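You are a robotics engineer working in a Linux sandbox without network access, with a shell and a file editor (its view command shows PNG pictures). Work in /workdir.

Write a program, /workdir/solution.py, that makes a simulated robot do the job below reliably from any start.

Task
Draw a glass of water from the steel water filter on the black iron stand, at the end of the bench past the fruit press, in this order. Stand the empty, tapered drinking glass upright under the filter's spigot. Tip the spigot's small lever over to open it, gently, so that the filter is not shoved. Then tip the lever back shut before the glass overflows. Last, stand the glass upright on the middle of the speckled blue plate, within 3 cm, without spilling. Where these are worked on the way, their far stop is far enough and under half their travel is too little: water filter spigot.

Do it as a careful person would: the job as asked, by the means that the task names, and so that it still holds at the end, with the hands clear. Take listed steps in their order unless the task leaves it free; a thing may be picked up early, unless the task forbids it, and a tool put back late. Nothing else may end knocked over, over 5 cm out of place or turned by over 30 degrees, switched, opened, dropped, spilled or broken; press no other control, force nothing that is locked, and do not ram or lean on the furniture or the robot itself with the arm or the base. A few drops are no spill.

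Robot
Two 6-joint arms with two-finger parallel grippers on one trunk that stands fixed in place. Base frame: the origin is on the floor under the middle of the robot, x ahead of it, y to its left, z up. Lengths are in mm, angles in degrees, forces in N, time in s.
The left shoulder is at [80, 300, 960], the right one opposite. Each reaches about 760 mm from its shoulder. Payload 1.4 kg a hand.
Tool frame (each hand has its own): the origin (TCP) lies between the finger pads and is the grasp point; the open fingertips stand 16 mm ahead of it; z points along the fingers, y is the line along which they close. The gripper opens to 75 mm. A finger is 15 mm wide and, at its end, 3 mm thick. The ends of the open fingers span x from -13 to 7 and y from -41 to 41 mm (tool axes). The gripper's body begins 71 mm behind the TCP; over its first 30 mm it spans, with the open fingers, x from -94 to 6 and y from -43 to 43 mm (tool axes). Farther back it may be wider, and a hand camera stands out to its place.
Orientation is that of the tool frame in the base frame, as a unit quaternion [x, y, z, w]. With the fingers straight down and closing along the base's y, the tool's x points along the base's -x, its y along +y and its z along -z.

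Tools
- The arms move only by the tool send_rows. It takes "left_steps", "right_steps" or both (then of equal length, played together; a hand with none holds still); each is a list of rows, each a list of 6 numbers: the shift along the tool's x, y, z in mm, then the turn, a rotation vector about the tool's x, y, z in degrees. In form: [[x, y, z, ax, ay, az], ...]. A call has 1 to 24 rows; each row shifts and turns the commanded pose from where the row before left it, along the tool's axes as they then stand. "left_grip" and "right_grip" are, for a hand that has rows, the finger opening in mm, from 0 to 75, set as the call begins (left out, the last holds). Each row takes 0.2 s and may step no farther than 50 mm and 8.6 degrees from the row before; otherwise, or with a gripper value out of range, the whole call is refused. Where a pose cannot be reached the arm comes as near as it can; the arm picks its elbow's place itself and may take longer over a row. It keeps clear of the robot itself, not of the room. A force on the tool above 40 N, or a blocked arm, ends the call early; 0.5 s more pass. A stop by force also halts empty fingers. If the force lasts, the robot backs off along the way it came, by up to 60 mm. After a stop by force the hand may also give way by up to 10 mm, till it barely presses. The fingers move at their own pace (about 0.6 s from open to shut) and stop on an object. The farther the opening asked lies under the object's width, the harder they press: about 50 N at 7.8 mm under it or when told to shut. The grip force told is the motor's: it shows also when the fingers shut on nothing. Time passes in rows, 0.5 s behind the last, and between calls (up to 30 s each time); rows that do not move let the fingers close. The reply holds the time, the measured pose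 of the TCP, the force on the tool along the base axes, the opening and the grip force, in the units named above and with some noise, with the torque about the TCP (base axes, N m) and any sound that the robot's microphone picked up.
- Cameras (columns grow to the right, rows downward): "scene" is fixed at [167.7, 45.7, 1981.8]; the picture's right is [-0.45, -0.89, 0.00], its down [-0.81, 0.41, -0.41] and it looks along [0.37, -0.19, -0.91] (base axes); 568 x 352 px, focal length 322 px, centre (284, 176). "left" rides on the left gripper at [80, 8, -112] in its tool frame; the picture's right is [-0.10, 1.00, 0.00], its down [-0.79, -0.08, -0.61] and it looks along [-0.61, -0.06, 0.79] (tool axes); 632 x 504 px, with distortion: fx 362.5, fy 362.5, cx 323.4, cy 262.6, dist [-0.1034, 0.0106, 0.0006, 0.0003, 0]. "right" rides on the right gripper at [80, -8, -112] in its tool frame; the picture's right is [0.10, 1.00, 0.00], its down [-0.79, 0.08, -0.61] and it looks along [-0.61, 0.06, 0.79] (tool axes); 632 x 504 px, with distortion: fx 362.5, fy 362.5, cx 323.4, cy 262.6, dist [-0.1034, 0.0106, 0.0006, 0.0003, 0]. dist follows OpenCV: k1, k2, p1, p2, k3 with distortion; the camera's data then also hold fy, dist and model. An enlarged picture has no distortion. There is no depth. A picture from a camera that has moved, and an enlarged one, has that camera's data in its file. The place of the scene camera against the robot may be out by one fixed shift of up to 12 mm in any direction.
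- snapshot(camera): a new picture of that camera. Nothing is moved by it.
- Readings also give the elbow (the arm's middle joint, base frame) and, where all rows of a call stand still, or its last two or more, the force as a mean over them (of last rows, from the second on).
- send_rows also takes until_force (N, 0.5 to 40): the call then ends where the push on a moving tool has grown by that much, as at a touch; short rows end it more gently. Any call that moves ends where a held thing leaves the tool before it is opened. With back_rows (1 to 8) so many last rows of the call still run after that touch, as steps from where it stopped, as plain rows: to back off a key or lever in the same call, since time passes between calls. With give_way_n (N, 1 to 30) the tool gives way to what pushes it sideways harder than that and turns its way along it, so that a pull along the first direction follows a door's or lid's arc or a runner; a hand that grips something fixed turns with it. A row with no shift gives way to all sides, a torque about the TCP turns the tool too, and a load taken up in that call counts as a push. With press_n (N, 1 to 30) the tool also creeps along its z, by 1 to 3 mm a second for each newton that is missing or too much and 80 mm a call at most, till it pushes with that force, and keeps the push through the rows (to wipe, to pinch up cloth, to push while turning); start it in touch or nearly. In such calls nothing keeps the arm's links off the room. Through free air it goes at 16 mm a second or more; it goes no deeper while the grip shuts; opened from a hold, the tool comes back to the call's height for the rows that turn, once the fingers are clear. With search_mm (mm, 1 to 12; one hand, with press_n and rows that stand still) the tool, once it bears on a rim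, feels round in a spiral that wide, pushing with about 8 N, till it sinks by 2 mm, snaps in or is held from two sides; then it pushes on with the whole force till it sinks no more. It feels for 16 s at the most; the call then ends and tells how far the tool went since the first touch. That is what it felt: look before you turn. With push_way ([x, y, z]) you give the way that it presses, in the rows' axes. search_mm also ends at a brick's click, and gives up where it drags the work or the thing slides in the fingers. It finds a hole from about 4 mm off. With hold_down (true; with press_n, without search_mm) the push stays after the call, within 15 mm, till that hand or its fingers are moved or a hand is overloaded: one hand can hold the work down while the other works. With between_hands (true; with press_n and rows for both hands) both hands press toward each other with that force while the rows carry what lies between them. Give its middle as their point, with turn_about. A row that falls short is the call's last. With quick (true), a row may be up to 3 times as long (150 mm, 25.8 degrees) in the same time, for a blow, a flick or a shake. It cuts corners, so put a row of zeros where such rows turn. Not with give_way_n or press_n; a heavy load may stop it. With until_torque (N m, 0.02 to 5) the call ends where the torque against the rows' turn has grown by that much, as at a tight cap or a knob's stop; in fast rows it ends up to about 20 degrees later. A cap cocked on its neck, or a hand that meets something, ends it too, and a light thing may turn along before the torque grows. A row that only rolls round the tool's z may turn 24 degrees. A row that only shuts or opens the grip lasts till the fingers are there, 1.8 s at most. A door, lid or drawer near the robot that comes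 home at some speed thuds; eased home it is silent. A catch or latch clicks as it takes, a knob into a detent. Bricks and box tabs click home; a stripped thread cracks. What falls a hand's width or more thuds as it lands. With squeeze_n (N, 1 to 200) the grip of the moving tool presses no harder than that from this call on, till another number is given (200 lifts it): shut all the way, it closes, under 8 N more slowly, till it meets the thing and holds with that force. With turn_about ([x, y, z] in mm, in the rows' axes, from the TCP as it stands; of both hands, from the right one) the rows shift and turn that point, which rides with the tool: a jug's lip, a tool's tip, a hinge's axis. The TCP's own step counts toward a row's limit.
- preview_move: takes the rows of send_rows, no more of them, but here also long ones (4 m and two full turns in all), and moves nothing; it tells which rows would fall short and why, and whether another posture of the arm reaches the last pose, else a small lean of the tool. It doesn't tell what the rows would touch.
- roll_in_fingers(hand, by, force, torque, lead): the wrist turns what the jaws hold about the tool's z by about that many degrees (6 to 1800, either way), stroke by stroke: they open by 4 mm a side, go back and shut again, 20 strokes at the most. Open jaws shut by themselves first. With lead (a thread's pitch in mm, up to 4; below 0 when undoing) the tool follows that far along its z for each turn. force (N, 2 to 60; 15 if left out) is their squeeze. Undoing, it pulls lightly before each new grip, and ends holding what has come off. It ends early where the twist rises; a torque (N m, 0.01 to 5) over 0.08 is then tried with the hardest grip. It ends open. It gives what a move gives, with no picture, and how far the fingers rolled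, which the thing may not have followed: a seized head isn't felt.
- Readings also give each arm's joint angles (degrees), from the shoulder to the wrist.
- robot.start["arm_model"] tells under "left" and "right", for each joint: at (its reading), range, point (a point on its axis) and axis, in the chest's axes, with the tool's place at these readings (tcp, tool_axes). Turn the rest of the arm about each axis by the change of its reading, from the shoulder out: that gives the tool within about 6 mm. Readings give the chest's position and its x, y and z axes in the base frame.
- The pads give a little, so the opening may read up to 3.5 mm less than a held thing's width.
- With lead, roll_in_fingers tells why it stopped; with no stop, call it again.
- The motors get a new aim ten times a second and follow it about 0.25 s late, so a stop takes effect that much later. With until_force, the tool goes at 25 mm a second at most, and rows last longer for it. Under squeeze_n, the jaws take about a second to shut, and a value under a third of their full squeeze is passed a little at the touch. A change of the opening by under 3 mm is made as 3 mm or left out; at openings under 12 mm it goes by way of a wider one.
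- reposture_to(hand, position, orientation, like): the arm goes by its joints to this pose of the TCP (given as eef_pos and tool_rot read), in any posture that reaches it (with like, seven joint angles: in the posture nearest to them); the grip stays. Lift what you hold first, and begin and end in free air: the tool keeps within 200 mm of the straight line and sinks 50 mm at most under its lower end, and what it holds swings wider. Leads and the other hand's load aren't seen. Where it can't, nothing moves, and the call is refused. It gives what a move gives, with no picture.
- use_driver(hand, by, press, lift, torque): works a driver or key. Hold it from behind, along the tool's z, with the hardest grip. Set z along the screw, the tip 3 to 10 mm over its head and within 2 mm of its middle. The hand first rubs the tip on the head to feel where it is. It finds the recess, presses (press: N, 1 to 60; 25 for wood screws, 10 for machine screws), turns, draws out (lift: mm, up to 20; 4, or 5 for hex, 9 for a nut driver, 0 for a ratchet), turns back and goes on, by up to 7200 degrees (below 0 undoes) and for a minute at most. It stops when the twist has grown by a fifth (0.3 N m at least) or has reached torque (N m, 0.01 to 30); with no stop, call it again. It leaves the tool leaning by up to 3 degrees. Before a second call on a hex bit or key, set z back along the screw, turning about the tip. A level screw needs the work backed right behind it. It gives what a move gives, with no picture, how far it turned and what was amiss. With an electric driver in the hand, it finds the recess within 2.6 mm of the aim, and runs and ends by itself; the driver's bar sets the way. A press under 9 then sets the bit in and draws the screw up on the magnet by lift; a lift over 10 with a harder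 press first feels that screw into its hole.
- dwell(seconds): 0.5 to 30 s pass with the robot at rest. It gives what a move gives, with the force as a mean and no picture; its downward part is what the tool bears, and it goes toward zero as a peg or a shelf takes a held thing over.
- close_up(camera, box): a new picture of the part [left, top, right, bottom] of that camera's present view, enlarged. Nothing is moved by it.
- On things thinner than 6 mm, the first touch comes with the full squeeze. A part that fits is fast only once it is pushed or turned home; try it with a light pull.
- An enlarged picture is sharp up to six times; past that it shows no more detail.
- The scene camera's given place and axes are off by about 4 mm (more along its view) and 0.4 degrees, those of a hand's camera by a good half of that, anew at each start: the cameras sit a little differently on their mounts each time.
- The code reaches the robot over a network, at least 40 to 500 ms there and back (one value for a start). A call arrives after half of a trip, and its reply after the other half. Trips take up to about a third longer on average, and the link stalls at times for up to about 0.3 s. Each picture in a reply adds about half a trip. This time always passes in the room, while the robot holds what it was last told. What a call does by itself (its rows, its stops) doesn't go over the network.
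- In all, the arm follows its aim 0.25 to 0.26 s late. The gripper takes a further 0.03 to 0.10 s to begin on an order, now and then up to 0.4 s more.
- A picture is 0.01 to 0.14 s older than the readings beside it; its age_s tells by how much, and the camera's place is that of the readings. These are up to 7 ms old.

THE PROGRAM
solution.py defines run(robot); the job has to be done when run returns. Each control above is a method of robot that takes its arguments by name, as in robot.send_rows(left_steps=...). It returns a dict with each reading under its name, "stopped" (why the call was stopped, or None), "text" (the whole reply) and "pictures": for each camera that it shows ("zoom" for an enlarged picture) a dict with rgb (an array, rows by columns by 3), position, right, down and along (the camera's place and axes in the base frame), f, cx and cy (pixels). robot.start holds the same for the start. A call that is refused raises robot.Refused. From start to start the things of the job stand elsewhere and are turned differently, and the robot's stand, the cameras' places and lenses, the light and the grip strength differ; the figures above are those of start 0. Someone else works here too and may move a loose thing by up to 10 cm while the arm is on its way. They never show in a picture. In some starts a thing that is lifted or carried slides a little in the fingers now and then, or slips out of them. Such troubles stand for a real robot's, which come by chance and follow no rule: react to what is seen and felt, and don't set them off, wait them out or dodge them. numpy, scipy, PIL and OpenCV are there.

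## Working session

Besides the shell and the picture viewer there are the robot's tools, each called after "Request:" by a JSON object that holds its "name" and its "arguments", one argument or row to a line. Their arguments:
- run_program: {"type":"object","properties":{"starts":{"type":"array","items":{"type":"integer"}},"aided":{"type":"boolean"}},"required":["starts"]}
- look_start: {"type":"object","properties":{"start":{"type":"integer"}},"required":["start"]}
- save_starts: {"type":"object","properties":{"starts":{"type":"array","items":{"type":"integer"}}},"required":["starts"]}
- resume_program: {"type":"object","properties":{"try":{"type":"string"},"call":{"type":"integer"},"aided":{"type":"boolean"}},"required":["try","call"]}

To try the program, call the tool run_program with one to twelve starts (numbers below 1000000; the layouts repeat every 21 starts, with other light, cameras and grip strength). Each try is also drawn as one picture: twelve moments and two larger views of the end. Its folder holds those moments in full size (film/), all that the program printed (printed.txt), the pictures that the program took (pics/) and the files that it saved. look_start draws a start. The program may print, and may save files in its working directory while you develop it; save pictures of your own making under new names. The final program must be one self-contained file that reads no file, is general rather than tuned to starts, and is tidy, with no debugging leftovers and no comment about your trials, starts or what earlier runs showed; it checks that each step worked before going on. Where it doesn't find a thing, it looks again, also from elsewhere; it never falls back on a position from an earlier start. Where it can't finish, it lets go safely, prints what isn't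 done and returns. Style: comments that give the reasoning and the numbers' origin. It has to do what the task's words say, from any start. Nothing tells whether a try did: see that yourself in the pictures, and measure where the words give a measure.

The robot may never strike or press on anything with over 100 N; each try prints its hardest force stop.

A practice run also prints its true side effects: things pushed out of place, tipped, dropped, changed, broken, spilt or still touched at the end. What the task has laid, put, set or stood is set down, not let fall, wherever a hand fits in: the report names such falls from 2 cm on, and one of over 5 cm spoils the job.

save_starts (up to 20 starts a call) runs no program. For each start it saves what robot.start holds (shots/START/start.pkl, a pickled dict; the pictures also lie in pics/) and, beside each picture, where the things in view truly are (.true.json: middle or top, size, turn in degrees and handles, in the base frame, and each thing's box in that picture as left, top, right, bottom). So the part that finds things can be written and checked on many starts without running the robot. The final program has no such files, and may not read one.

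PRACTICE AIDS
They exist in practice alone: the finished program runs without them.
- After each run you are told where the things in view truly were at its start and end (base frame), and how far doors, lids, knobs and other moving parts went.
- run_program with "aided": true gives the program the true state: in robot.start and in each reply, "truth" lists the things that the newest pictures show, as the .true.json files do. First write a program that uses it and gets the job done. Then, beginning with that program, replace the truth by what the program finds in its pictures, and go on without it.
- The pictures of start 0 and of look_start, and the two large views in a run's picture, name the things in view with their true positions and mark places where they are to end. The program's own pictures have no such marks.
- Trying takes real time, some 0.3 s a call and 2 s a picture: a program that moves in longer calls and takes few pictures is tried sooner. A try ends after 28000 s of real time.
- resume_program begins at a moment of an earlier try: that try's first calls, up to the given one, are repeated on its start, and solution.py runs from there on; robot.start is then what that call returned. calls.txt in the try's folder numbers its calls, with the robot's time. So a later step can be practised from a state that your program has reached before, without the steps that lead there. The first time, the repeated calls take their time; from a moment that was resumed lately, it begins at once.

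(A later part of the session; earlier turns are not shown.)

```bash
cd /workdir; cat solution.py | head -520
```

```text
"""Draw a glass of water from the filter's spigot and stand it on the blue plate.

Things are found by fitting their outlines to pictures. The scene camera gives a
first guess, and the hand's camera measures again from near by: the arm's
readings are a centimetre or two off, but what the hand sees next to itself is not.

The right hand takes the glass from the side and stands it under the spigot. It
pinches the lever and turns it over, while the left hand's camera watches the
water rise, and turns it back when the glass is four fifths full. Then the glass
is carried, low and upright, to the plate's middle. A step that goes wrong ends
with the spigot shut and the glass put down, and begins again with a new look.

Lengths are in mm and angles in degrees, in the base frame unless said otherwise.
"""
import time

import cv2
import numpy as np
from scipy.ndimage import gaussian_filter1d
from scipy.spatial.transform import Rotation

UP = np.array([0.0, 0.0, 1.0])


class Trouble(Exception):
    """A step that cannot be finished; the text says what went wrong."""


class Stopped(Trouble):
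    """A move that ended early: a knock, a slip, or a pose out of reach."""


# ---------------------------------------------------------------- geometry

def turn(vector):
    """The rotation matrix of a rotation vector in degrees."""
    return Rotation.from_rotvec(np.radians(vector)).as_matrix()


def turn_vector(matrix):
    """The rotation vector, in degrees, of a rotation matrix."""
    return np.degrees(Rotation.from_matrix(matrix).as_rotvec())


def level(yaw):
    """The level unit vector with this heading."""
    return np.array([np.cos(np.radians(yaw)), np.sin(np.radians(yaw)), 0.0])


def heading(vector):
    return np.degrees(np.arctan2(vector[1], vector[0]))


def apart(one, other):
    """The distance between two places, seen from above."""
    return np.hypot(one[0] - other[0], one[1] - other[1])


def attitude(yaw, pitch):
    """Tool axes for fingers that head along yaw, dip by pitch and close level.

    The camera then hangs below the hand: the wrist cannot roll it on top.
    """
    along = level(yaw) * np.cos(np.radians(pitch)) - UP * np.sin(np.radians(pitch))
    across = level(yaw + 90)
    return np.column_stack([np.cross(across, along), across, along])


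def grid(*axes):
    """All combinations of the given values, one to a row."""
    return np.stack(np.meshgrid(*axes, indexing="ij"), -1).reshape(-1, len(axes))


def span(half, step):
    """Values from about -half to half, with 0 among them."""
    count = int(round(half / step))
    return step * np.arange(-count, count + 1.0)


def ring(radius, height, count=48):
    angle = np.arange(count) * 2 * np.pi / count
    return np.column_stack([radius * np.cos(angle), radius * np.sin(angle), np.full(count, float(height))])


def rounded_box(low, high, radius):
    """Points whose convex hull is a box with rounded edges."""
    corners = grid(*zip(np.add(low, radius), np.subtract(high, radius)))
    outward = np.sign(corners - np.add(low, high) / 2)
    fan = grid((0, 1), (0, 1), (0, 1))[1:]
    fan = fan / np.linalg.norm(fan, axis=1, keepdims=True)
    return (corners[:, None] + radius * outward[:, None] * fan).reshape(-1, 3)


# ---------------------------------------------------------------- pictures

class View:
    """A picture, its camera, and the colour cues that set the things apart.

    The cues are logarithms and only their steps across an outline count, so
    brightness and colour cast drop out.
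    """

    def __init__(self, picture, shift=0.0):
        self.rgb = picture["rgb"].astype(np.float32)
        self.origin = np.array(picture["position"], float) + shift
        self.axes = np.array([picture[key] for key in ("right", "down", "along")], float)
        self.focal = np.array([picture["f"], picture.get("fy") or picture["f"]], float)
        self.centre = np.array([picture["cx"], picture["cy"]], float) - 0.5  # pixels count from their middles here
        lens = picture.get("dist")
        self.lens = None if lens is None else np.array(lens, float)
        self.size = np.array(self.rgb.shape[1::-1])
        self.clear = np.ones(self.rgb.shape[:2], np.float32)
        self.cues = {}

    def project(self, points):
        """The pixels of these points. Those far outside the picture are clipped, where the lens model fails."""
        local = (np.asarray(points, float) - self.origin) @ self.axes.T
        flat = np.clip(local[..., :2] / np.maximum(local[..., 2:], 1.0), -1.6, 1.6)
        if self.lens is not None:
            k1, k2, p1, p2, k3 = self.lens
            x, y = flat[..., 0], flat[..., 1]
            r2 = x * x + y * y
            gain = 1 + r2 * (k1 + r2 * (k2 + r2 * k3))
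            flat = np.stack([x * gain + 2 * p1 * x * y + p2 * (r2 + 2 * x * x),
                             y * gain + 2 * p2 * x * y + p1 * (r2 + 2 * y * y)], -1)
        return self.centre + self.focal * flat

    def scale(self, point):
        """Pixels to the millimetre at this point."""
        return self.focal[0] / max((point - self.origin) @ self.axes[2], 1.0)

    def hide(self, points):
        """Leave out the part of the picture that this convex body covers."""
        hull = cv2.convexHull(np.round(self.project(points)).astype(np.int32))
        cv2.fillConvexPoly(self.clear, hull, 0.0)

    def cue(self, name, blur):
        """The cue as a picture, blurred by so many pixels."""
        key = name, round(max(blur, 0.5), 1)
        if key not in self.cues:
            # The added grey levels keep the grain of dark pixels from swelling.
            red, green, blue = np.log(cv2.GaussianBlur(self.rgb, (0, 0), key[1]) + 12).transpose(2, 0, 1)
            self.cues[key] = {"teal": green - np.maximum(red, blue), "blue": blue - red,
                              "dark": -np.log(np.exp(red) + np.exp(green))}[name]
        return self.cues[key]

    @staticmethod
    def read(image, pixels):
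        """The image's values at these pixels, 0 outside it."""
        maps = pixels.reshape(-1, pixels.shape[-2], 2).astype(np.float32)
        return cv2.remap(image, maps, None, cv2.INTER_LINEAR).reshape(pixels.shape[:-1])


class Shape:
    """A thing as convex parts, found in pictures by the outline that they make.

    A state is [x, y, z, turn about x, y, z (degrees)], then any joint angle.
    """

    cue = "dark"   # the cue, which is higher inside the outline than outside
    step = 0.3     # a step of the cue that counts in full
    solid = True   # whether the parts hide each other
    middle = 0.0   # the height of its middle over its origin
    size = 100.0   # its greatest extent
    pitch = 1.0    # the step in which it is sought from near by; a fit closes a gap of twice that
    play = (0,)    # degrees by which its heading and its joint may differ from a guess
    enough = 0.7   # the share of the outline that has to show; chance edges give under half

    def parts(self, state):
        """The vertices of each convex part, in the thing's own axes."""
        raise NotImplementedError

    def points(self, state):
        return np.vstack(self.parts(state)) @ turn(state[3:6]).T + state[:3]

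    def loops(self, view, state, pixels):
        """The vertex numbers along each outline, with the inside to the right."""
        first = 0
        for part in self.parts(state):
            hull = cv2.convexHull(pixels[first:first + len(part)].astype(np.float32), returnPoints=False)
            yield first + np.append(hull, hull[0])
            first += len(part)

    def outline(self, view, state, count):
        """About `count` even samples of the outline.

        Gives each one's weights over the vertices, and its outward normal in the picture.
        """
        pixels = view.project(self.points(state))
        loops = list(self.loops(view, state, pixels))
        sides = [np.diff(pixels[loop], axis=0) for loop in loops]
        lengths = [np.linalg.norm(side, axis=1) + 1e-9 for side in sides]
        spacing = sum(length.sum() for length in lengths) / count
        weights, normals = [], []
        for loop, side, length in zip(loops, sides, lengths):
            ends = np.cumsum(length)
            for at in np.arange(spacing / 2, ends[-1], spacing):
                k = np.searchsorted(ends, at)
                weight = np.zeros(len(pixels))
                weight[loop[k]] = (ends[k] - at) / length[k]
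                weight[loop[k + 1]] += 1 - weight[loop[k]]
                normal = np.array([side[k, 1], -side[k, 0]]) / length[k]
                beside = tuple(weight @ pixels + normal * 1.5 * view.scale(state[:3]))
                if not (self.solid and any(cv2.pointPolygonTest(pixels[other].astype(np.float32), beside, False) > 0
                                           for other in loops if other is not loop)):
                    weights.append(weight)
                    normals.append(normal)
        return np.array(weights).reshape(-1, len(pixels)), np.array(normals).reshape(-1, 2)

    def sweep(self, view, state, shifts, width):
        """Score the outline (-1 to 1) at each shift of the state, comparing `width` mm to both sides of it."""
        weights, normals = self.outline(view, state, 60)
        points = weights @ self.points(state)
        reach = max(width * view.scale(state[:3]), 1.2)
        image = view.cue(self.cue, reach / 2.5)
        scores = []
        for some in np.array_split(shifts, len(shifts) // 4000 + 1):
            pixels = view.project(points + some[:, None])
            inner, outer = pixels - reach * normals, pixels + reach * normals
            seen = np.minimum(view.read(view.clear, inner), view.read(view.clear, outer)) > 0.99
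            rise = np.tanh((view.read(image, inner) - view.read(image, outer)) / self.step)
            # A partly hidden outline is judged by what shows, as long as most of it does.
            scores.append((rise * seen).sum(1) / np.maximum(seen.sum(1), 0.7 * max(len(points), 1)))
        return np.concatenate(scores)

    def search(self, view, state, half, pitch, count):
        """The `count` best (score, state) on the level plane within `half` (x, y) of the state.

        The plane is swept in tiles, because the outline changes with the angle it is seen from.
        """
        cell = grid(span(60, pitch), span(60, pitch), [0.0])
        places, scores = [np.zeros((0, 3))], [np.zeros(0)]
        for tile in state[:3] + grid(span(half[0], 120), span(half[1], 120), [0.0]):
            pixel = view.project(tile + cell)
            if (tile - view.origin) @ view.axes[2] > 100 and ((pixel > 0) & (pixel < view.size)).all(1).any():
                places.append(tile + cell)
                scores.append(self.sweep(view, np.r_[tile, state[3:]], cell, 0.8 * pitch))
        places, scores, best = np.vstack(places), np.concatenate(scores), []
        while len(best) < count and scores.max(initial=0) > 0:
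            k = np.argmax(scores)
            best.append((scores[k], np.r_[places[k], state[3:]]))
            scores[np.linalg.norm(places - places[k], axis=1) < 40] = 0  # nearer ones are the same thing
        return best

    def edges(self, view, state, reach):
        """The best edge within `reach` mm of each outline sample.

        Gives the samples' weights and normals, the edges' pixels and their strengths.
        """
        weights, normals = self.outline(view, state, 160)
        pixels = view.project(weights @ self.points(state))
        scale = view.scale(state[:3])
        reach = max(reach * scale, 1.5)
        soft = max(reach / 4, 0.8)
        offsets = span(reach + 3 * soft, 0.5)
        lines = pixels[:, None] + offsets[:, None] * normals[:, None]
        image = view.cue(self.cue, 0.7)
        # Averaging a little way along the edge tames the grain.
        profile = np.mean([view.read(image, lines + k * scale * normals[:, None, ::-1] * [1, -1])
                           for k in (-1, -0.5, 0, 0.5, 1)], axis=0)
        # A step blurred by s samples has a greatest slope of 1 / (2.5 s), so a full step comes out as 1.
        drop = -gaussian_filter1d(profile, 2 * soft, axis=1, order=1) * 2 * np.hypot(soft, 1) * 2.5 / self.step
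        peaks = (drop >= np.roll(drop, 1, 1)) & (drop > np.roll(drop, -1, 1)) & (np.abs(offsets) <= reach)
        best = np.argmax(peaks * np.tanh(drop) * np.exp(-0.5 * (offsets / reach) ** 2), axis=1)
        best, rows = np.clip(best, 1, len(offsets) - 2), np.arange(len(best))
        before, peak, after = (drop[rows, best + k] for k in (-1, 0, 1))
        between = np.clip(0.5 * (after - before) / np.maximum(2 * peak - before - after, 1e-6), -1, 1)
        seen = view.read(view.clear, lines).min(1) > 0.99
        strength = np.clip(peak, 0, 1) * peaks[rows, best]
        found = pixels + (offsets[best] + 0.5 * between)[:, None] * normals
        return weights[seen], normals[seen], found[seen], strength[seen]

    def fit(self, view, prior, spread):
        """Pull the outline onto the picture's edges, looking less far each round.

        `spread` tells how far each number may stray from `prior`; 0 holds it.
        Gives the state and the share of the outline that has an edge on it.
        """
        state, spread = np.array(prior, float), np.array(spread, float)
        free = np.flatnonzero(spread)
        for reach in self.pitch * np.array([2, 1.6, 1.2, 0.9, 0.7, 0.5]):
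            weights, normals, found, strength = self.edges(view, state, reach)
            if len(found) < 30:
                return state, 0.0
            scale = view.scale(state[:3])
            tolerance = max(reach / 3 * scale, 0.7)

            def misses(trial):
                return ((view.project(weights @ self.points(trial)) - found) * normals).sum(1) / tolerance

            slopes = np.column_stack([(misses(state + 0.05 * np.eye(len(state))[k]) - misses(state)) / 0.05
                                      for k in free])
            for _ in range(4):  # least squares, in which edges that belong to something else count ever less
                miss = misses(state)
                trust = strength / (1 + miss ** 2) ** 2
                state[free] -= np.linalg.solve(
                    slopes.T @ (trust[:, None] * slopes) + np.diag(spread[free] ** -2),
                    slopes.T @ (trust * miss) + (state - prior)[free] / spread[free] ** 2)
        # Half of the 160 samples have to be in view for a full share.
        on_edge = (np.abs(misses(state)) < 2) & (strength > 0.25)
        return state, on_edge.sum() / max(len(found), 80)

    def best_fit(self, view, seeds, shifts, spread):
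        """The best of several fits, for a near miss can lock onto the wrong edges.

        Each seed is tried at the two shifts at which its outline scores highest.
        """
        fits = []
        for seed in seeds:
            scores = self.sweep(view, seed, shifts, self.pitch)
            for _ in range(2):
                shift = shifts[np.argmax(scores)]
                scores[np.linalg.norm(shifts - shift, axis=1) < 1.5 * self.pitch] = -1
                fits.append(self.fit(view, np.r_[seed[:3] + shift, seed[3:]], spread))
        return max(fits, key=lambda fit: fit[1])

    def measure(self, view, guess, slack, spread):
        """Fit a thing that lies within `slack` mm of the guess, from seven depths along the view."""
        seeds = [np.r_[guess[:3] + depth * view.axes[2], guess[3:]] for depth in span(slack, slack / 3)]
        across = grid(span(slack, self.pitch), span(slack, self.pitch), [0.0]) @ view.axes
        return self.best_fit(view, seeds, across, spread)


# ---------------------------------------------------------------- the things
# Their sizes are measured off the cameras' pictures. Their places are not given here.

class Fingertips(Shape):
    """The ends of the open fingers, in tool axes, as the hand's camera sees them."""

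    solid = False
    EDGE = np.array([[-24.8, 37.6, -9.5], [-5.6, 37.5, 14.5], [5.4, 37.7, 15.9], [7, 39.8, 14.9], [7, 44.3, -10]])

    def parts(self, state):
        return [self.EDGE, self.EDGE * [1, -1, 1]]

    def loops(self, view, state, pixels):
        return [np.arange(5), np.arange(9, 4, -1)]


class Glass(Shape):
    """The glass, with its origin in the middle of its foot.

    Each wall adds a step of teal to what lies behind it, so there are edges
    along the outline, the rim's lower arc and the inner floor's lower arc.
    """

    cue, step, solid, middle, size, pitch = "teal", 0.06, False, 57.0, 140.0, 2.0
    enough = 0.6  # its edges are faint
    HEIGHT, RIM, FOOT, WALL, FLOOR = 115.0, 35.5, 28.6, 3.0, 8.0
    WEIGHT = 2.0  # N: these sizes make 80 ml of glass, at 2.5 g each

    def radius(self, height):
        return self.FOOT + (self.RIM - self.FOOT) * height / self.HEIGHT

    def volume(self, height):
        """The millilitres that it holds up to this height: a cone's frustum."""
        low, high = self.radius(self.FLOOR) - self.WALL, self.radius(height) - self.WALL
        return np.pi * (height - self.FLOOR) * (low ** 2 + low * high + high ** 2) / 3000

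    def parts(self, state):
        return [np.vstack([ring(self.FOOT, 0), ring(self.RIM, self.HEIGHT)]),
                ring(self.RIM - self.WALL / 2, self.HEIGHT), ring(self.radius(self.FLOOR) - self.WALL, self.FLOOR)]

    def loops(self, view, state, pixels):
        outline = next(super().loops(view, state, pixels))
        eye = turn(state[3:6]).T @ (view.origin - state[:3])
        if eye[2] > 1.5 * np.hypot(*eye[:2]):  # from steeply above, the arcs merge with the outline
            return [outline]
        # The third of each ring that faces the eye. Rings have 48 vertices; the rim's begin at 96, the floor's at 144.
        near = int(round(heading(eye) / 7.5)) + np.arange(-8, 9)
        rim = near if eye[2] > self.HEIGHT else near[::-1] + 24
        return [outline, 96 + rim % 48, 144 + near[::-1] % 48]

    def measure(self, view, guess, slack, spread):
        """The inside of the wall looks like a glass that is 8 % farther off, and often has the sharper edge.

        Outside the true outline there is no edge, so a nearer fit that is about as good is the right one.
        """
        state, share = super().measure(view, guess, slack, spread)
        to_eye = view.origin - state[:3] - self.HEIGHT * UP  # both outlines have the same rim
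        nearer, its_share = self.fit(view, np.r_[state[:3] + 0.075 * to_eye, state[3:]], spread)
        return (nearer, its_share) if its_share > max(share - 0.15, self.enough) else (state, share)

    def measure_held(self, view, state, pinch, axle):
        """Fit the glass between two pads, which press along `axle` through the point `pinch`.

        It can have slid between them, at most down to its rim, and swung about that line.
        Staying as it was is far likelier, so any other fit has to be clearly better.
        """
        same = self.fit(view, state, [0.15, 0.15, 0.15, 0.1, 0.1, 0])
        spread, outward = [3, 3, 4, 3, 3, 0], np.cross(axle, UP)
        # No seed lies farther out: a smaller outline would lock onto the inside of the wall.
        seeds = [np.r_[pinch + turn(swing * axle) @ (state[:3] - pinch) + depth * outward, state[3:] + swing * axle]
                 for swing, depth in grid(span(20, 10), (-6, 0))]
        shifts = grid(span(4, 2), np.arange(-46, 25, 2)) @ [axle, UP]
        other = max(self.fit(view, state, spread), self.best_fit(view, seeds, shifts, spread), key=lambda fit: fit[1])
        return other if other[1] > same[1] + 0.1 else same

    def plausible(self, view, state):
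        """Unlike a mug or a full jar, the glass only tints and dims the bench a little, and evenly."""
        weights, normals = self.outline(view, state, 60)
        edge = view.project(weights @ self.points(state))
        inner = np.vstack([edge + (edge.mean(0) - edge) * share for share in (0.15, 0.3, 0.55, 0.8)])
        outer = edge + 6 * view.scale(state[:3]) * normals
        teal, blue, dark = (np.median(view.read(image, inner)) - np.median(view.read(image, outer))
                            for image in (view.cue(cue, 0.6) for cue in ("teal", "blue", "dark")))
        uneven = np.ptp(np.percentile(view.read(view.cue("blue", 0.6), inner), [15, 85]))
        # Wide bounds around the tint of one wall and floor of glass over wood.
        return 0.03 < teal < 0.35 and 0.08 < blue < 0.6 and -0.05 < dark < 0.4 and uneven < 0.25


class Plate(Shape):
    """The plate's rim, with the origin on the bench under its middle."""

    cue, step, middle, size, pitch = "blue", 0.4, 15.0, 240.0, 3.4
    enough = 0.55  # the arm or the glass may cover part of it
    RADIUS, HEIGHT, WELL = 112.5, 22.0, 5.0  # the well is the flat middle that the glass stands on

    def parts(self, state):
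        return [np.vstack([ring(self.RADIUS, self.HEIGHT, 96), ring(70, 0)])]


class Spigot(Shape):
    """The spigot: block, nozzle and lever. The origin is the lever's pivot on top of the block.

    Its x runs toward the tank. The state's last number is the lever's lean toward the tank.
    """

    middle, size, pitch, play = -7.0, 65.0, 1.5, (3, 15)
    SHUT = -25.0    # open, the lever leans as far the other way
    HEIGHT = 196.0  # of the pivot over the bench, given by the stand
    BLOCK = rounded_box((-15, -12, -22.5), (35, 12, -0.5), 1.6)
    NOZZLE = np.vstack([ring(6, -22, 20), ring(6, -35.5, 20), ring(5, -36.5, 20)]) - [3.3, 0, 0]
    LEVER = rounded_box((-3, -6, 0), (3, 6, 22), 2.3)

    def parts(self, state):
        return [self.BLOCK, self.NOZZLE, self.LEVER @ turn([0, state[6], 0]).T]

    def is_shut(self, view, state):
        """Seen from the front and below, only the shut lever's tip stands out dark against the tank."""
        tip = turn([0, self.SHUT, 0]) @ (17 * UP) + np.outer([0, -12, 12], [0, 1, 0])
        on, *beside = view.read(view.cue("dark", 2.0), view.project(state[:3] + tip @ turn(state[3:6]).T))
        return on - max(beside) > 0.7  # black plastic against steel gives twice that


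GLASS, PLATE, SPIGOT = Glass(), Plate(), Spigot()


# ---------------------------------------------------------------- the cameras

class Camera:
    """What the scene camera and the hands' cameras have in common."""

    wobble = 0.4  # degrees by which its stated axes may be off

    def __init__(self, robot, name):
        self.robot, self.name = robot, name

    def view(self, picture=None):
        """A picture as a View. Without a picture, it only serves to project."""
        return View(picture or self.robot.start["pictures"][self.name])

    def look(self, point=None, size=None):
        """A new View: the whole picture, or enlarged so that `size` mm around `point` fill its height."""
        if point is None:
            return self.view(self.robot.snapshot(camera=self.name)["pictures"][self.name])
        whole = self.view()
        # Enlarging past six times adds nothing.
        half = whole.size * np.clip(size * whole.scale(point) / whole.size[1], 1 / 6, 0.98) / 2
        middle = np.clip(whole.project(point), half, whole.size - half)
        box = [int(side) for side in np.r_[middle - half, middle + half]]
        return self.view(self.robot.close_up(camera=self.name, box=box)["pictures"]["zoom"])

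    def sight(self, shape, guess, slack, hidden=None, enough=None):
        """The state of a thing within `slack` mm of the guess, or None if it is not seen there.

        `hidden` holds the corners of something that stands in front of it, and
        `enough` the share of its outline that has to show, if not the usual one.
        """
        view = self.look(guess[:3] + shape.middle * UP, shape.size + 2 * slack)
        if hidden is not None:
            view.hide(hidden)
        spread = np.r_[slack, slack, slack, self.wobble, self.wobble, shape.play]
        state, share = shape.measure(view, guess, slack, spread)
        return state if share >= (enough or shape.enough) else None


class Overhead(Camera):
    """The scene camera. It tells where things are to a few centimetres, which the hand's camera then refines."""

    def __init__(self, robot):
        super().__init__(robot, "scene")

    def seek(self, shape, around, half):
        """The likely states of a thing within `half` (x, y) of a state, best first."""
        view = self.look()
        # The steps are about a pixel for the small things, and coarser for the plate's broad rim.
        for _, guess in shape.search(view, around, half, 8 if shape is PLATE else 3, 8 if shape is GLASS else 4):
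            if shape is not GLASS:
                guess = self.sight(shape, guess, 20)
            elif not GLASS.plausible(view, guess):  # from above it is too faint to be fitted
                guess = None
            if guess is not None:
                yield guess

    def glass_on(self, plate):
        """The foot of a glass near the middle of a plate as this camera has sighted it, or None."""
        well = np.r_[plate[:3] + PLATE.WELL * UP, 0, 0, 0]
        state = self.sight(GLASS, well, 40)
        if state is None:
            return None
        # Its distance from the camera is unsure, so follow the line of sight down to the plate.
        ray = state[:3] - self.view().origin
        return state[:3] + ray * (well[2] - state[2]) / ray[2]


# ---------------------------------------------------------------- the arms

def legs(rows):
    """Shares (0 to 1) of a way that would take so many rows at full pace, eased and split into calls."""
```

```bash
cd /workdir; sed -n 520,1000p solution.py
```

```text
    """Shares (0 to 1) of a way that would take so many rows at full pace, eased and split into calls."""
    # A half cosine peaks at 1.57 times its mean pace; a call has 24 rows at most.
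    rows = max(1.6 * rows, 2)
    calls = int(np.ceil(rows / 24))
    ease = (1 - np.cos(np.linspace(0, np.pi, int(np.ceil(rows / calls)) + 1)[1:])) / 2
    return [(call + ease) / calls for call in range(calls)]


class Arm(Camera):
    """One arm and its camera.

    The joints are soft, so the command has to lead the place that is meant:
    aim = plan + drag + load + sag, joint by joint. Drag is friction, and follows
    the way a joint last turned. The load is the weight in the hand. Sag is the
    rest, and is learnt after each free move.
    The wrist also stands some degrees off its readings. That bias is learnt from
    how upright things seem to lean, and `place` and `axes` are corrected for it.
    """

    wobble = 3.0  # the hand lies 2 to 6 degrees from where it is read
    JOINTS = [0, 1, 3, 4, 5, 6]  # the third reading belongs to no joint
    # Degrees of lead that friction takes; on the low side, so that corrections do not overshoot.
    FRICTION = np.array([0.2, 0.45, 0.45, 0.35, 0.2, 0.2])
    STIFFNESS = np.array([80, 80, 80, 10, 10, 10])  # N m per radian, from how far the joints give under a load
    REACH = 680.0   # mm from the shoulder at which it can stand a glass; the elbow is straight at 710
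    MOST_SAG = 1.5  # degrees; an arm that lags by more is held up by something, and must not push on

    def __init__(self, robot, name):
        super().__init__(robot, name)
        self.side = 1 if name == "left" else -1  # the arms and hands mirror each other in y
        start = robot.start
        model, chest = start["arm_model"][name], np.array(start["chest position"])
        self.zero = np.array(model["at"])[self.JOINTS]
        self.limits = np.array(model["range"])[self.JOINTS]
        self.pivots = np.array(model["point"])[self.JOINTS] + chest
        self.axles = np.array(model["axis"])[self.JOINTS]
        self.tool = np.array(model["tcp"]) + chest, Rotation.from_matrix(np.array(model["tool_axes"]).T).as_matrix()
        self.bias = np.zeros(6)
        self.clicks = 0  # how many have been heard in this arm's calls
        self.note(start)
        self.forget_lead()
        # The camera on its mount, in tool axes; calibrate() finds the mount's error.
        self.camera = self.shifted(start["pictures"][name], self.read, (np.zeros(3), np.eye(3)))
        self.mount = np.zeros(3)

    def note(self, reply):
        """Take in the readings of a reply."""
        self.time, self.opening = reply["time"], reply[self.name + "_grip_width"]
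        self.clicks += "click" in reply.get("text", "")
        self.read = (np.array(reply[self.name + "_eef_pos"]),
                     Rotation.from_quat(reply[self.name + "_tool_rot"]).as_matrix())
        # The model is some millimetres off, so take the angles that put its tool just where the tool is read.
        angles = np.array(reply[self.name + "_joint angles"])[self.JOINTS]
        solved = self.solve(*self.read, angles)
        self.angles = (angles if solved is None else solved) + self.bias
        self.place, self.axes, _ = self.forward(self.angles)

    def forget_lead(self):
        """Start afresh from a command that lies where the tool is, as it does after a stop."""
        self.aim, self.drag = self.read, np.zeros(6)
        self.relax()

    def relax(self):
        """Mean to stay where the tool is, and neither to bear nor to push anything."""
        self.plan, self.load, self.sag = self.angles, 0.0, np.zeros(6)

    def forward(self, angles):
        """The tool's place and axes at these joint angles, and their slopes per degree."""
        rotation, offset, pivots, axles = np.eye(3), np.zeros(3), [], []
        for pivot, axle, joint in zip(self.pivots, self.axles, turn(self.axles * (angles - self.zero)[:, None])):
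            pivots.append(rotation @ pivot + offset)
            axles.append(rotation @ axle)
            offset = offset + rotation @ (pivot - joint @ pivot)
            rotation = rotation @ joint
        place = rotation @ self.tool[0] + offset
        slopes = np.vstack([np.radians(np.cross(axles, place - np.array(pivots))).T, np.array(axles).T])
        return place, rotation @ self.tool[1], slopes

    def solve(self, place, axes, near=None):
        """Joint angles within their limits that reach this pose, or None."""
        angles = self.angles if near is None else near
        for _ in range(40):
            now, now_axes, slopes = self.forward(angles)
            error = np.r_[place - now, turn_vector(axes @ now_axes.T)]
            if np.abs(error).max() < 0.02:
                return angles
            change = np.linalg.solve(slopes.T @ slopes + 1e-3 * np.eye(6), slopes.T @ error)
            angles = np.clip(angles + change * min(1, 20 / np.abs(change).max()), *self.limits.T)
        return None

    def radial(self, place):
        """The heading from the shoulder to a place: the one in which the arm reaches farthest."""
        return heading(place[:3] - self.pivots[0])

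    def reaches(self, place):
        """Whether it can stand a glass at this place."""
        return apart(place, self.pivots[0]) < self.REACH

    def follow(self, path, free=True, grip=None, load=None, **options):
        """Send the joints along a path, a row to each posture. `free` says that nothing is touched.

        A new `load` (N) is taken up evenly on the way. Raises Stopped if the call ends early.
        """
        rows, last, (place, axes) = [], self.plan, self.aim
        loads = np.linspace(self.load, self.load if load is None else load, len(path) + 1)[1:]
        for angles, borne in zip(path, loads):
            # The drag flips over quickly when a joint turns back, but not at once, which would jerk the water.
            self.drag = np.clip(self.drag + 4 * (angles - last), -self.FRICTION, self.FRICTION)
            levers = np.degrees(self.forward(angles)[2][2]) / 1000
            lead = self.drag + self.sag + np.degrees(borne * levers / self.STIFFNESS)
            goal, goal_axes, _ = self.forward(angles + lead - self.bias)
            row = np.r_[axes.T @ (goal - place), turn_vector(axes.T @ goal_axes)]
            # A row may have 50 mm and 8.6 degrees; the next one makes up for what is cut off.
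            row /= max(1, np.linalg.norm(row[:3]) / 49, np.linalg.norm(row[3:]) / 8.5)
            last, place, axes = angles, place + axes @ row[:3], axes @ turn(row[3:])
            rows.append(row.tolist())
        if grip is not None:
            options[self.name + "_grip"] = float(grip)
        reply = self.robot.send_rows(**{self.name + "_steps": rows}, **options)
        self.plan, self.aim, self.load = last, (place, axes), loads[-1]
        self.note(reply)
        if reply["stopped"] or "out of reach" in reply["text"]:
            self.forget_lead()
            raise Stopped(reply["stopped"] or "a pose is out of reach")
        if free:
            self.sag = np.clip(self.sag + self.plan - self.angles, -self.MOST_SAG, self.MOST_SAG)
            self.plan = self.angles

    def trace(self, pose, rows, **options):
        """Follow pose(t) for t from 0 to 1, which would take so many rows at full pace."""
        path = [self.plan]
        for t in np.concatenate(legs(rows)):
            path.append(self.solve(*pose(t), path[-1]))
            if path[-1] is None:
                raise Stopped("a pose is out of reach")
        for leg in np.split(np.array(path[1:]), len(legs(rows))):
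            self.follow(leg, **options)

    def move(self, place, axes=None, stride=30.0, **options):
        """Go straight to a pose, at most `stride` mm and 6 degrees a row; the lead has to fit in a row too."""
        start, start_axes, _ = self.forward(self.plan)
        twist = np.zeros(3) if axes is None else turn_vector(axes @ start_axes.T)
        self.trace(lambda t: (start + (place - start) * t, turn(twist * t) @ start_axes),
                   max(np.linalg.norm(place - start) / stride, np.linalg.norm(twist) / 6), **options)

    def reach(self, place, axes, stride, tolerance):
        """Go straight to a pose, and correct until the reading is within `tolerance` mm of it.

        Tells whether the way was free. Friction may make a correction overshoot, but a hand that stays
        over 6 mm off to the same side is held up by something, and must not push on.
        """
        sag, last = self.sag, np.zeros(3)
        for _ in range(5):
            self.move(place, axes, stride)
            miss = place - self.place
            if np.linalg.norm(miss) < tolerance:
                break
            if miss @ last > 0 and np.linalg.norm([miss, last], axis=1).min() > 6:
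                self.sag = sag
                return False
            last = miss
        return True

    def swing(self, place, axes):
        """Go through free air by turning the joints evenly, which keeps them inside their limits."""
        start, goal = self.plan, self.solve(place, axes)
        if goal is None:
            raise Stopped("a pose is out of reach")
        rates = [self.forward(start + (goal - start) * t)[2] @ (goal - start) for t in np.linspace(0, 1, 7)]
        # 38 mm and 6 degrees a row leave room for the lead.
        for leg in legs(max(max(np.linalg.norm(rate[:3]) / 38, np.linalg.norm(rate[3:]) / 6) for rate in rates)):
            self.follow([start + (goal - start) * t for t in leg])

    def rise(self, height):
        """Go straight up to a height. A hand that hangs down tips outward meanwhile, to spare the wrist's limit."""
        if self.place[2] < height:
            tip = -35 * level(self.radial(self.place) + 90) * (self.axes[2, 2] < -0.95)
            self.move(np.r_[self.place[:2], height], turn(tip) @ self.axes)

    def grip(self, opening, squeeze=200):
        """Set the fingers and wait until they are there."""
        self.follow([self.plan], free=False, grip=opening, squeeze_n=squeeze)

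    def bear(self, load):
        """Take up a weight (N) on the spot, or hand it over to what lies under it."""
        if abs(load - self.load) > 0.01:
            self.follow([self.plan] * 5, free=False, load=load)

    def pause(self, seconds):
        self.note(self.robot.dwell(seconds=seconds))

    @staticmethod
    def shifted(picture, old, new):
        """A picture's camera data, carried along from one pose (place, axes) of the tool to another."""
        rotation = new[1] @ old[1].T
        return dict(picture, position=new[0] + rotation @ (np.array(picture["position"]) - old[0]),
                    **{key: rotation @ picture[key] for key in ("right", "down", "along")})

    def calibrate(self):
        """Find the camera's mount error from where the first picture shows the open fingertips."""
        view, tips = View(self.camera), Fingertips()
        # Three times the mount's stated error, which is greatest along the view.
        shifts = grid(span(6, 1.2), span(6, 1.2), span(15, 2.5)) @ view.axes
        state = np.r_[shifts[np.argmax(tips.sweep(view, np.zeros(6), shifts, 1.0))], 0, 0, 0]
        state, share = tips.fit(view, state, [4, 4, 4, 0, 0, 0.2])
        if share > tips.enough:
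            self.mount = -state[:3]

    def view(self, picture=None):
        """A picture of this hand's camera as a View, with the hand itself left out."""
        taken_at = self.read if picture else (np.zeros(3), np.eye(3))
        view = View(self.shifted(picture or self.camera, taken_at, (self.place, self.axes)), self.axes @ self.mount)
        # The gripper's parts in tool axes, with a millimetre or two to spare.
        finger = np.array([[8, -0.5, 17], [-7, -0.5, 16], [-26, -0.5, -9], [-80, -0.5, -70], [8, -0.5, -70],
                           [8, 4, 16], [8, 23, -56], [8, 23, -70]]) + [0, self.opening / 2, 0]
        rack = grid((-20, 8), self.side * (self.opening / 2 + np.array([23, -35])), (-61, -70))
        rail = grid((-94, 7), (-50, 50), (-70, -90))
        for part in (finger, finger * [1, -1, 1], rack, rail):
            view.hide(self.place + part @ self.axes.T)
        return view

    def sight_standing(self, shape, guess, slack):
        """Sight a thing that stands upright, and put its seeming lean down to the wrist's bias."""
        state = self.sight(shape, np.r_[guess[:3], 0, 0, guess[5:]], slack)
        if state is None:
            return None
        place, axes, slopes = self.forward(self.angles)
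        change = np.r_[0, 0, 0, -np.linalg.pinv(slopes[3:5, 3:]) @ state[3:5]]
        self.bias, self.angles, self.plan = self.bias + change, self.angles + change, self.plan + change
        self.place, self.axes, _ = self.forward(self.angles)
        return np.r_[self.place + self.axes @ axes.T @ (state[:3] - place), 0, 0, state[5:]]

    def seek(self, shape, around, half):
        """The state of a standing thing within `half` (x, y) of a state, or None.

        Three heights are tried, for the hand's own height is not sure.
        """
        view = self.look()
        found = [hit for rise in (0, -20, 20)
                 for hit in shape.search(view, np.r_[around[:3] + rise * UP, around[3:]], half, 5, 2)]
        for _, guess in sorted(found, key=lambda hit: -hit[0])[:4]:
            state = self.sight_standing(shape, guess, 25)
            if state is not None:
                return state
        return None


class Hold:
    """How the glass sits in the fingers: its foot and its axis, in tool axes."""

    # The camera's housing reaches about 2 cm under its lens, and has to clear the edge of the plate's rim.
    LENS_OVER_FOOT = 34.0

    def __init__(self, hand, glass):
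        self.hand = hand
        self.note(glass)
        self.first_foot = self.foot

    def note(self, glass):
        """Take it that the glass is now in this state."""
        hand = self.hand
        self.foot, self.axis = hand.axes.T @ (glass[:3] - hand.place), hand.axes.T @ turn(glass[3:6]) @ UP
        self.opening = hand.opening

    def glass(self):
        """The glass's state, wherever the hand now is."""
        hand = self.hand
        return np.r_[hand.place + hand.axes @ self.foot, np.degrees(np.cross(UP, hand.axes @ self.axis))]

    def pose(self, foot, twist=0.0):
        """The pose that holds the glass upright with its foot at this place, turned by `twist` degrees.

        A glass that has ridden up or swung is left leaning a little, if the camera would come too low.
        """
        axes = turn(twist * UP) @ turn(-self.glass()[3:]) @ self.hand.axes
        while (axes @ (self.hand.camera["position"] - self.foot))[2] < self.LENS_OVER_FOOT:
            axes = turn(0.5 * axes[:, 1]) @ axes
        return foot - axes @ self.foot, axes

    def check(self):
        """Take note of how the glass sits now. Tells whether it is in the fingers at all."""
        hand, glass = self.hand, self.glass()
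        # It is 57 mm wide at its foot and 71 at its rim, and the pads give by up to 3.5.
        if not 53 < hand.opening < 73:
            return False
        state, share = GLASS.measure_held(hand.look(), glass, hand.place, hand.axes[:, 1])
        if share >= 0.55:  # a little less than for a free glass, since the fingers shade it
            self.note(state)
        elif abs(hand.opening - self.opening) > 1:
            # Unseen, a slide still shows: the fingers' opening follows the taper.
            glass[2] -= (hand.opening - self.opening) * GLASS.HEIGHT / (2 * (GLASS.RIM - GLASS.FOOT))
            self.note(glass)
        return True

    def slid(self):
        """Whether its foot has moved by 1 cm since it was gripped, which is more than the pads give."""
        return np.linalg.norm(self.foot - self.first_foot) > 10


# ---------------------------------------------------------------- the water

class Gauge:
    """Reads the water in the glass from the side, through a camera that stands still.

    Water makes the glass paler up to its surface. Taking off the picture from
    before the water ran removes the background, and a step along the height is
    not upset by a change of exposure.
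    """

    HEIGHTS = np.arange(Glass.FLOOR, Glass.HEIGHT - 1)
    WINDOW = 8      # mm that are compared below and above the surface
    LEAST = 0.06    # water gives a step of over 0.1 in log brightness, a moving shadow about a third of that

    def __init__(self, camera, glass):
        self.camera, self.glass = camera, glass
        self.before, self.highest = self.profile(), 0.0

    def profile(self):
        """The brightness up the middle of the glass. The median drops glints."""
        view = self.camera.look(self.glass[:3] + GLASS.middle * UP, 1.3 * GLASS.size)
        across = np.outer(span(18, 1.5), level(heading(self.glass[:3] - view.origin) + 90))
        points = self.glass[:3] + (self.HEIGHTS[:, None, None] * UP + across) @ turn(self.glass[3:6]).T
        return -np.median(view.read(view.cue("dark", 1.0), view.project(points)), axis=1)

    def read(self):
        """The millilitres in the glass, or 0 if no surface shows."""
        steps = np.convolve(self.profile() - self.before, np.repeat([-1, 1], self.WINDOW), "valid") / self.WINDOW
        water = GLASS.volume(self.HEIGHTS[np.argmax(steps) + self.WINDOW])
        if steps.max() < self.LEAST or water < self.highest:  # the level cannot fall
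            return 0.0
        self.highest = water
        return water


# ---------------------------------------------------------------- the job

class Job:
    """The right hand does the work. The left one watches the water, and takes over if the plate lies far off."""

    # The part of a bench of usual height that the arms can reach: its middle, and half its depth and width.
    BENCH, BENCH_HALF = np.array([560.0, 0.0, 900.0, 0, 0, 0]), (240, 600)
    TRIES = 7       # of a step; each slide of the glass costs one
    CLEAR = 190.0   # height over the bench at which a hand passes over glass, jars and mugs

    # The glass is taken from the side, a little over its middle, where the 75 mm jaws have 5 mm to spare
    # on each side. At this pitch the camera under the hand clears the bench, and the gripper's top the spigot.
    GRASP, PITCH = 69.0, 23.0
    LOW, HIGH = 16.0, 34.0  # carrying heights: just clear of the bench, and clear of the plate's rim
    LANE = 135.0            # this far in front of the spigot, the glass passes the press and the stand's legs
    AROUND_PLATE = 170.0    # this far from the plate's middle, the glass's foot is 3 cm clear of the rim
    SHORT = 8.0             # the glass stops this short of the plate's middle: things behind the plate may overhang it
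    STAGE = 80.0            # the hold is checked this often, so that a glass that has slid is not dragged far

    # The lever snaps to the nearer end of its 50 degrees, so a turn of 35 is enough either way. The arm
    # reaches no steeper pitch out there, and at a lower one the camera would come near the glass.
    SHUT_PITCH, OPEN_PITCH = -24.0, 11.0
    # The TCP from the pivot, for level fingers: their lower edge is 7 mm under it, and so clears the block by 9.
    PINCH = np.array([-3.0, 0.0, 16.0])

    FLOW = 25.0       # ml/s of the open spigot, from the rise of the level; the gauge checks it on the way
    PORTION = 220.0   # ml: four fifths of the glass's depth, which leaves 2 cm for carrying
    GLASSFUL = 140.0  # ml: with less it is topped up; with more, there is no room for the shortest draw
    # Seconds' worth of full flow that run while the lever is turned open, and while it is turned back.
    OPENING, SHUTTING = 0.6, 1.4

    def __init__(self, robot):
        self.overhead, self.hand, self.other = Overhead(robot), Arm(robot, "right"), Arm(robot, "left")
        # The last two come from a picture that shows nothing to fit.
        self.mishaps = Trouble, robot.Refused, ValueError, cv2.error
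        self.bench = self.BENCH.copy()
        self.plate = self.spigot = self.glass = None
        self.hold = None        # a Hold, while the glass is held
        self.facing = False     # whether the open hand stands right in front of the glass
        self.open_since = None  # the time since which the spigot may be open
        self.water = 0.0        # the millilitres that have been drawn
        self.stood = False      # whether the glass has been seen standing under the spigot
        self.served = False     # whether it has been seen standing on the plate's middle

    def do(self):
        for step in (self.survey, self.fill_glass, self.stand_on_plate):
            if not self.persist(step):
                break
        for step, done in (("stand the glass under the spigot", self.stood),
                           ("draw a glass of water", self.water >= self.GLASSFUL),
                           ("shut the spigot", self.open_since is None),
                           ("stand the glass on the plate", self.served)):
            if not done:
                print("Not done:", step)

    def persist(self, step):
        """Do a step; after a mishap, get clear and begin it again with a new look. Tells whether it got done."""
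        for _ in range(self.TRIES):
            try:
                step()
                return True
            except self.mishaps as mishap:
                print("Trouble:", mishap)
                self.get_clear()
        return False

    def get_clear(self):
        """Shut the spigot, put the glass down and draw both hands back, as far as each can be done."""
        for step in (self.shut_spigot, self.avoid_rim, self.put_down, self.let_go, lambda: self.park(self.other)):
            try:
                step()
            except self.mishaps as mishap:
                print("Trouble in getting clear:", mishap)

    # ------------------------------------------------------------ finding things

    def survey(self):
        """First guesses, while the resting arms hide nothing. The plate's size tells the bench's height."""
        self.hand.calibrate()
        self.other.calibrate()
        self.plate = next(self.overhead.seek(PLATE, self.bench, self.BENCH_HALF), None)
        if self.plate is not None:
            self.bench[2] = self.plate[2]
        self.spigot = next(self.overhead.seek(SPIGOT, self.anywhere(SPIGOT), self.BENCH_HALF), None)
        self.glass = next(self.overhead.seek(GLASS, self.bench, self.BENCH_HALF), None)

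    def anywhere(self, shape):
        """The state of a thing that stands in the middle of the bench."""
        if shape is SPIGOT:
            return np.r_[self.bench[:3] + SPIGOT.HEIGHT * UP, 0, 0, 0, SPIGOT.SHUT]
        return self.bench

    def hints(self, shape, last=None):
        """Places at which to look for a thing: where it last was, then what the scene camera and the hand see.

        The hand goes to three lookouts, 35 degrees apart so that their views overlap,
        and so uncovers other parts of the scene camera's view too.
        """
        hand = self.hand
        if last is not None:
            yield last
        yield from self.overhead.seek(shape, self.anywhere(shape), self.BENCH_HALF)
        for yaw in hand.side * np.array([20, -15, -50]):
            self.lift_hand()
            hand.swing(np.r_[(hand.pivots[0] + 330 * level(yaw))[:2], self.bench[2] + self.CLEAR], attitude(yaw, 50))
            state = hand.seek(shape, self.anywhere(shape), self.BENCH_HALF)
            if state is not None:
                yield state
            yield from self.overhead.seek(shape, self.anywhere(shape), self.BENCH_HALF)

    def lift_hand(self):
        """Bring a hand that is lower than the glass's rim above the things on the bench, before it goes across."""
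        self.facing = False
        if self.hand.place[2] < self.bench[2] + GLASS.HEIGHT + 15:
            self.hand.rise(self.bench[2] + self.CLEAR - 10)

    def park(self, arm):
        """Take an arm out of the scene camera's way: as near to its shoulder as the elbow stays beside the trunk."""
        arm.rise(self.bench[2] + self.CLEAR)
        arm.swing(np.r_[arm.pivots[0][:2] + [270, 0], self.bench[2] + self.CLEAR], attitude(0, 55))

    def find_spigot(self):
        """Measure the spigot with the empty hand: it cannot be seen well through the glass."""
        hand = self.hand
        for guess in self.hints(SPIGOT, self.spigot):
            yaw = hand.radial(guess)
            pose = self.beside(guess, yaw, 115, 25, self.PITCH)  # far enough off for a guess that is 6 cm out
            if hand.solve(*pose) is None:
                continue
            self.lift_hand()
            hand.swing(*pose)
            # The first look allows for a wrist that is 6 degrees off; the second has the spigot in its middle.
            state = hand.sight_standing(SPIGOT, guess, 60)
            state = None if state is None else hand.sight_standing(SPIGOT, state, 12)
            if state is not None:
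                # From here the nozzle's end merges with the stand's dark ring, so it seems 2 % smaller and farther.
                state[:3] -= 5 * level(yaw)
                self.spigot, self.bench[2] = state, state[2] - SPIGOT.HEIGHT
                return
        raise Trouble("the spigot is not to be seen")

    @staticmethod
    def beside(place, yaw, back, height, pitch):
        """The pose that faces a place along a heading, from so far back and so high over it."""
        return place[:3] + height * UP - back * level(yaw), attitude(yaw, pitch)

    def approach(self, glass):
```

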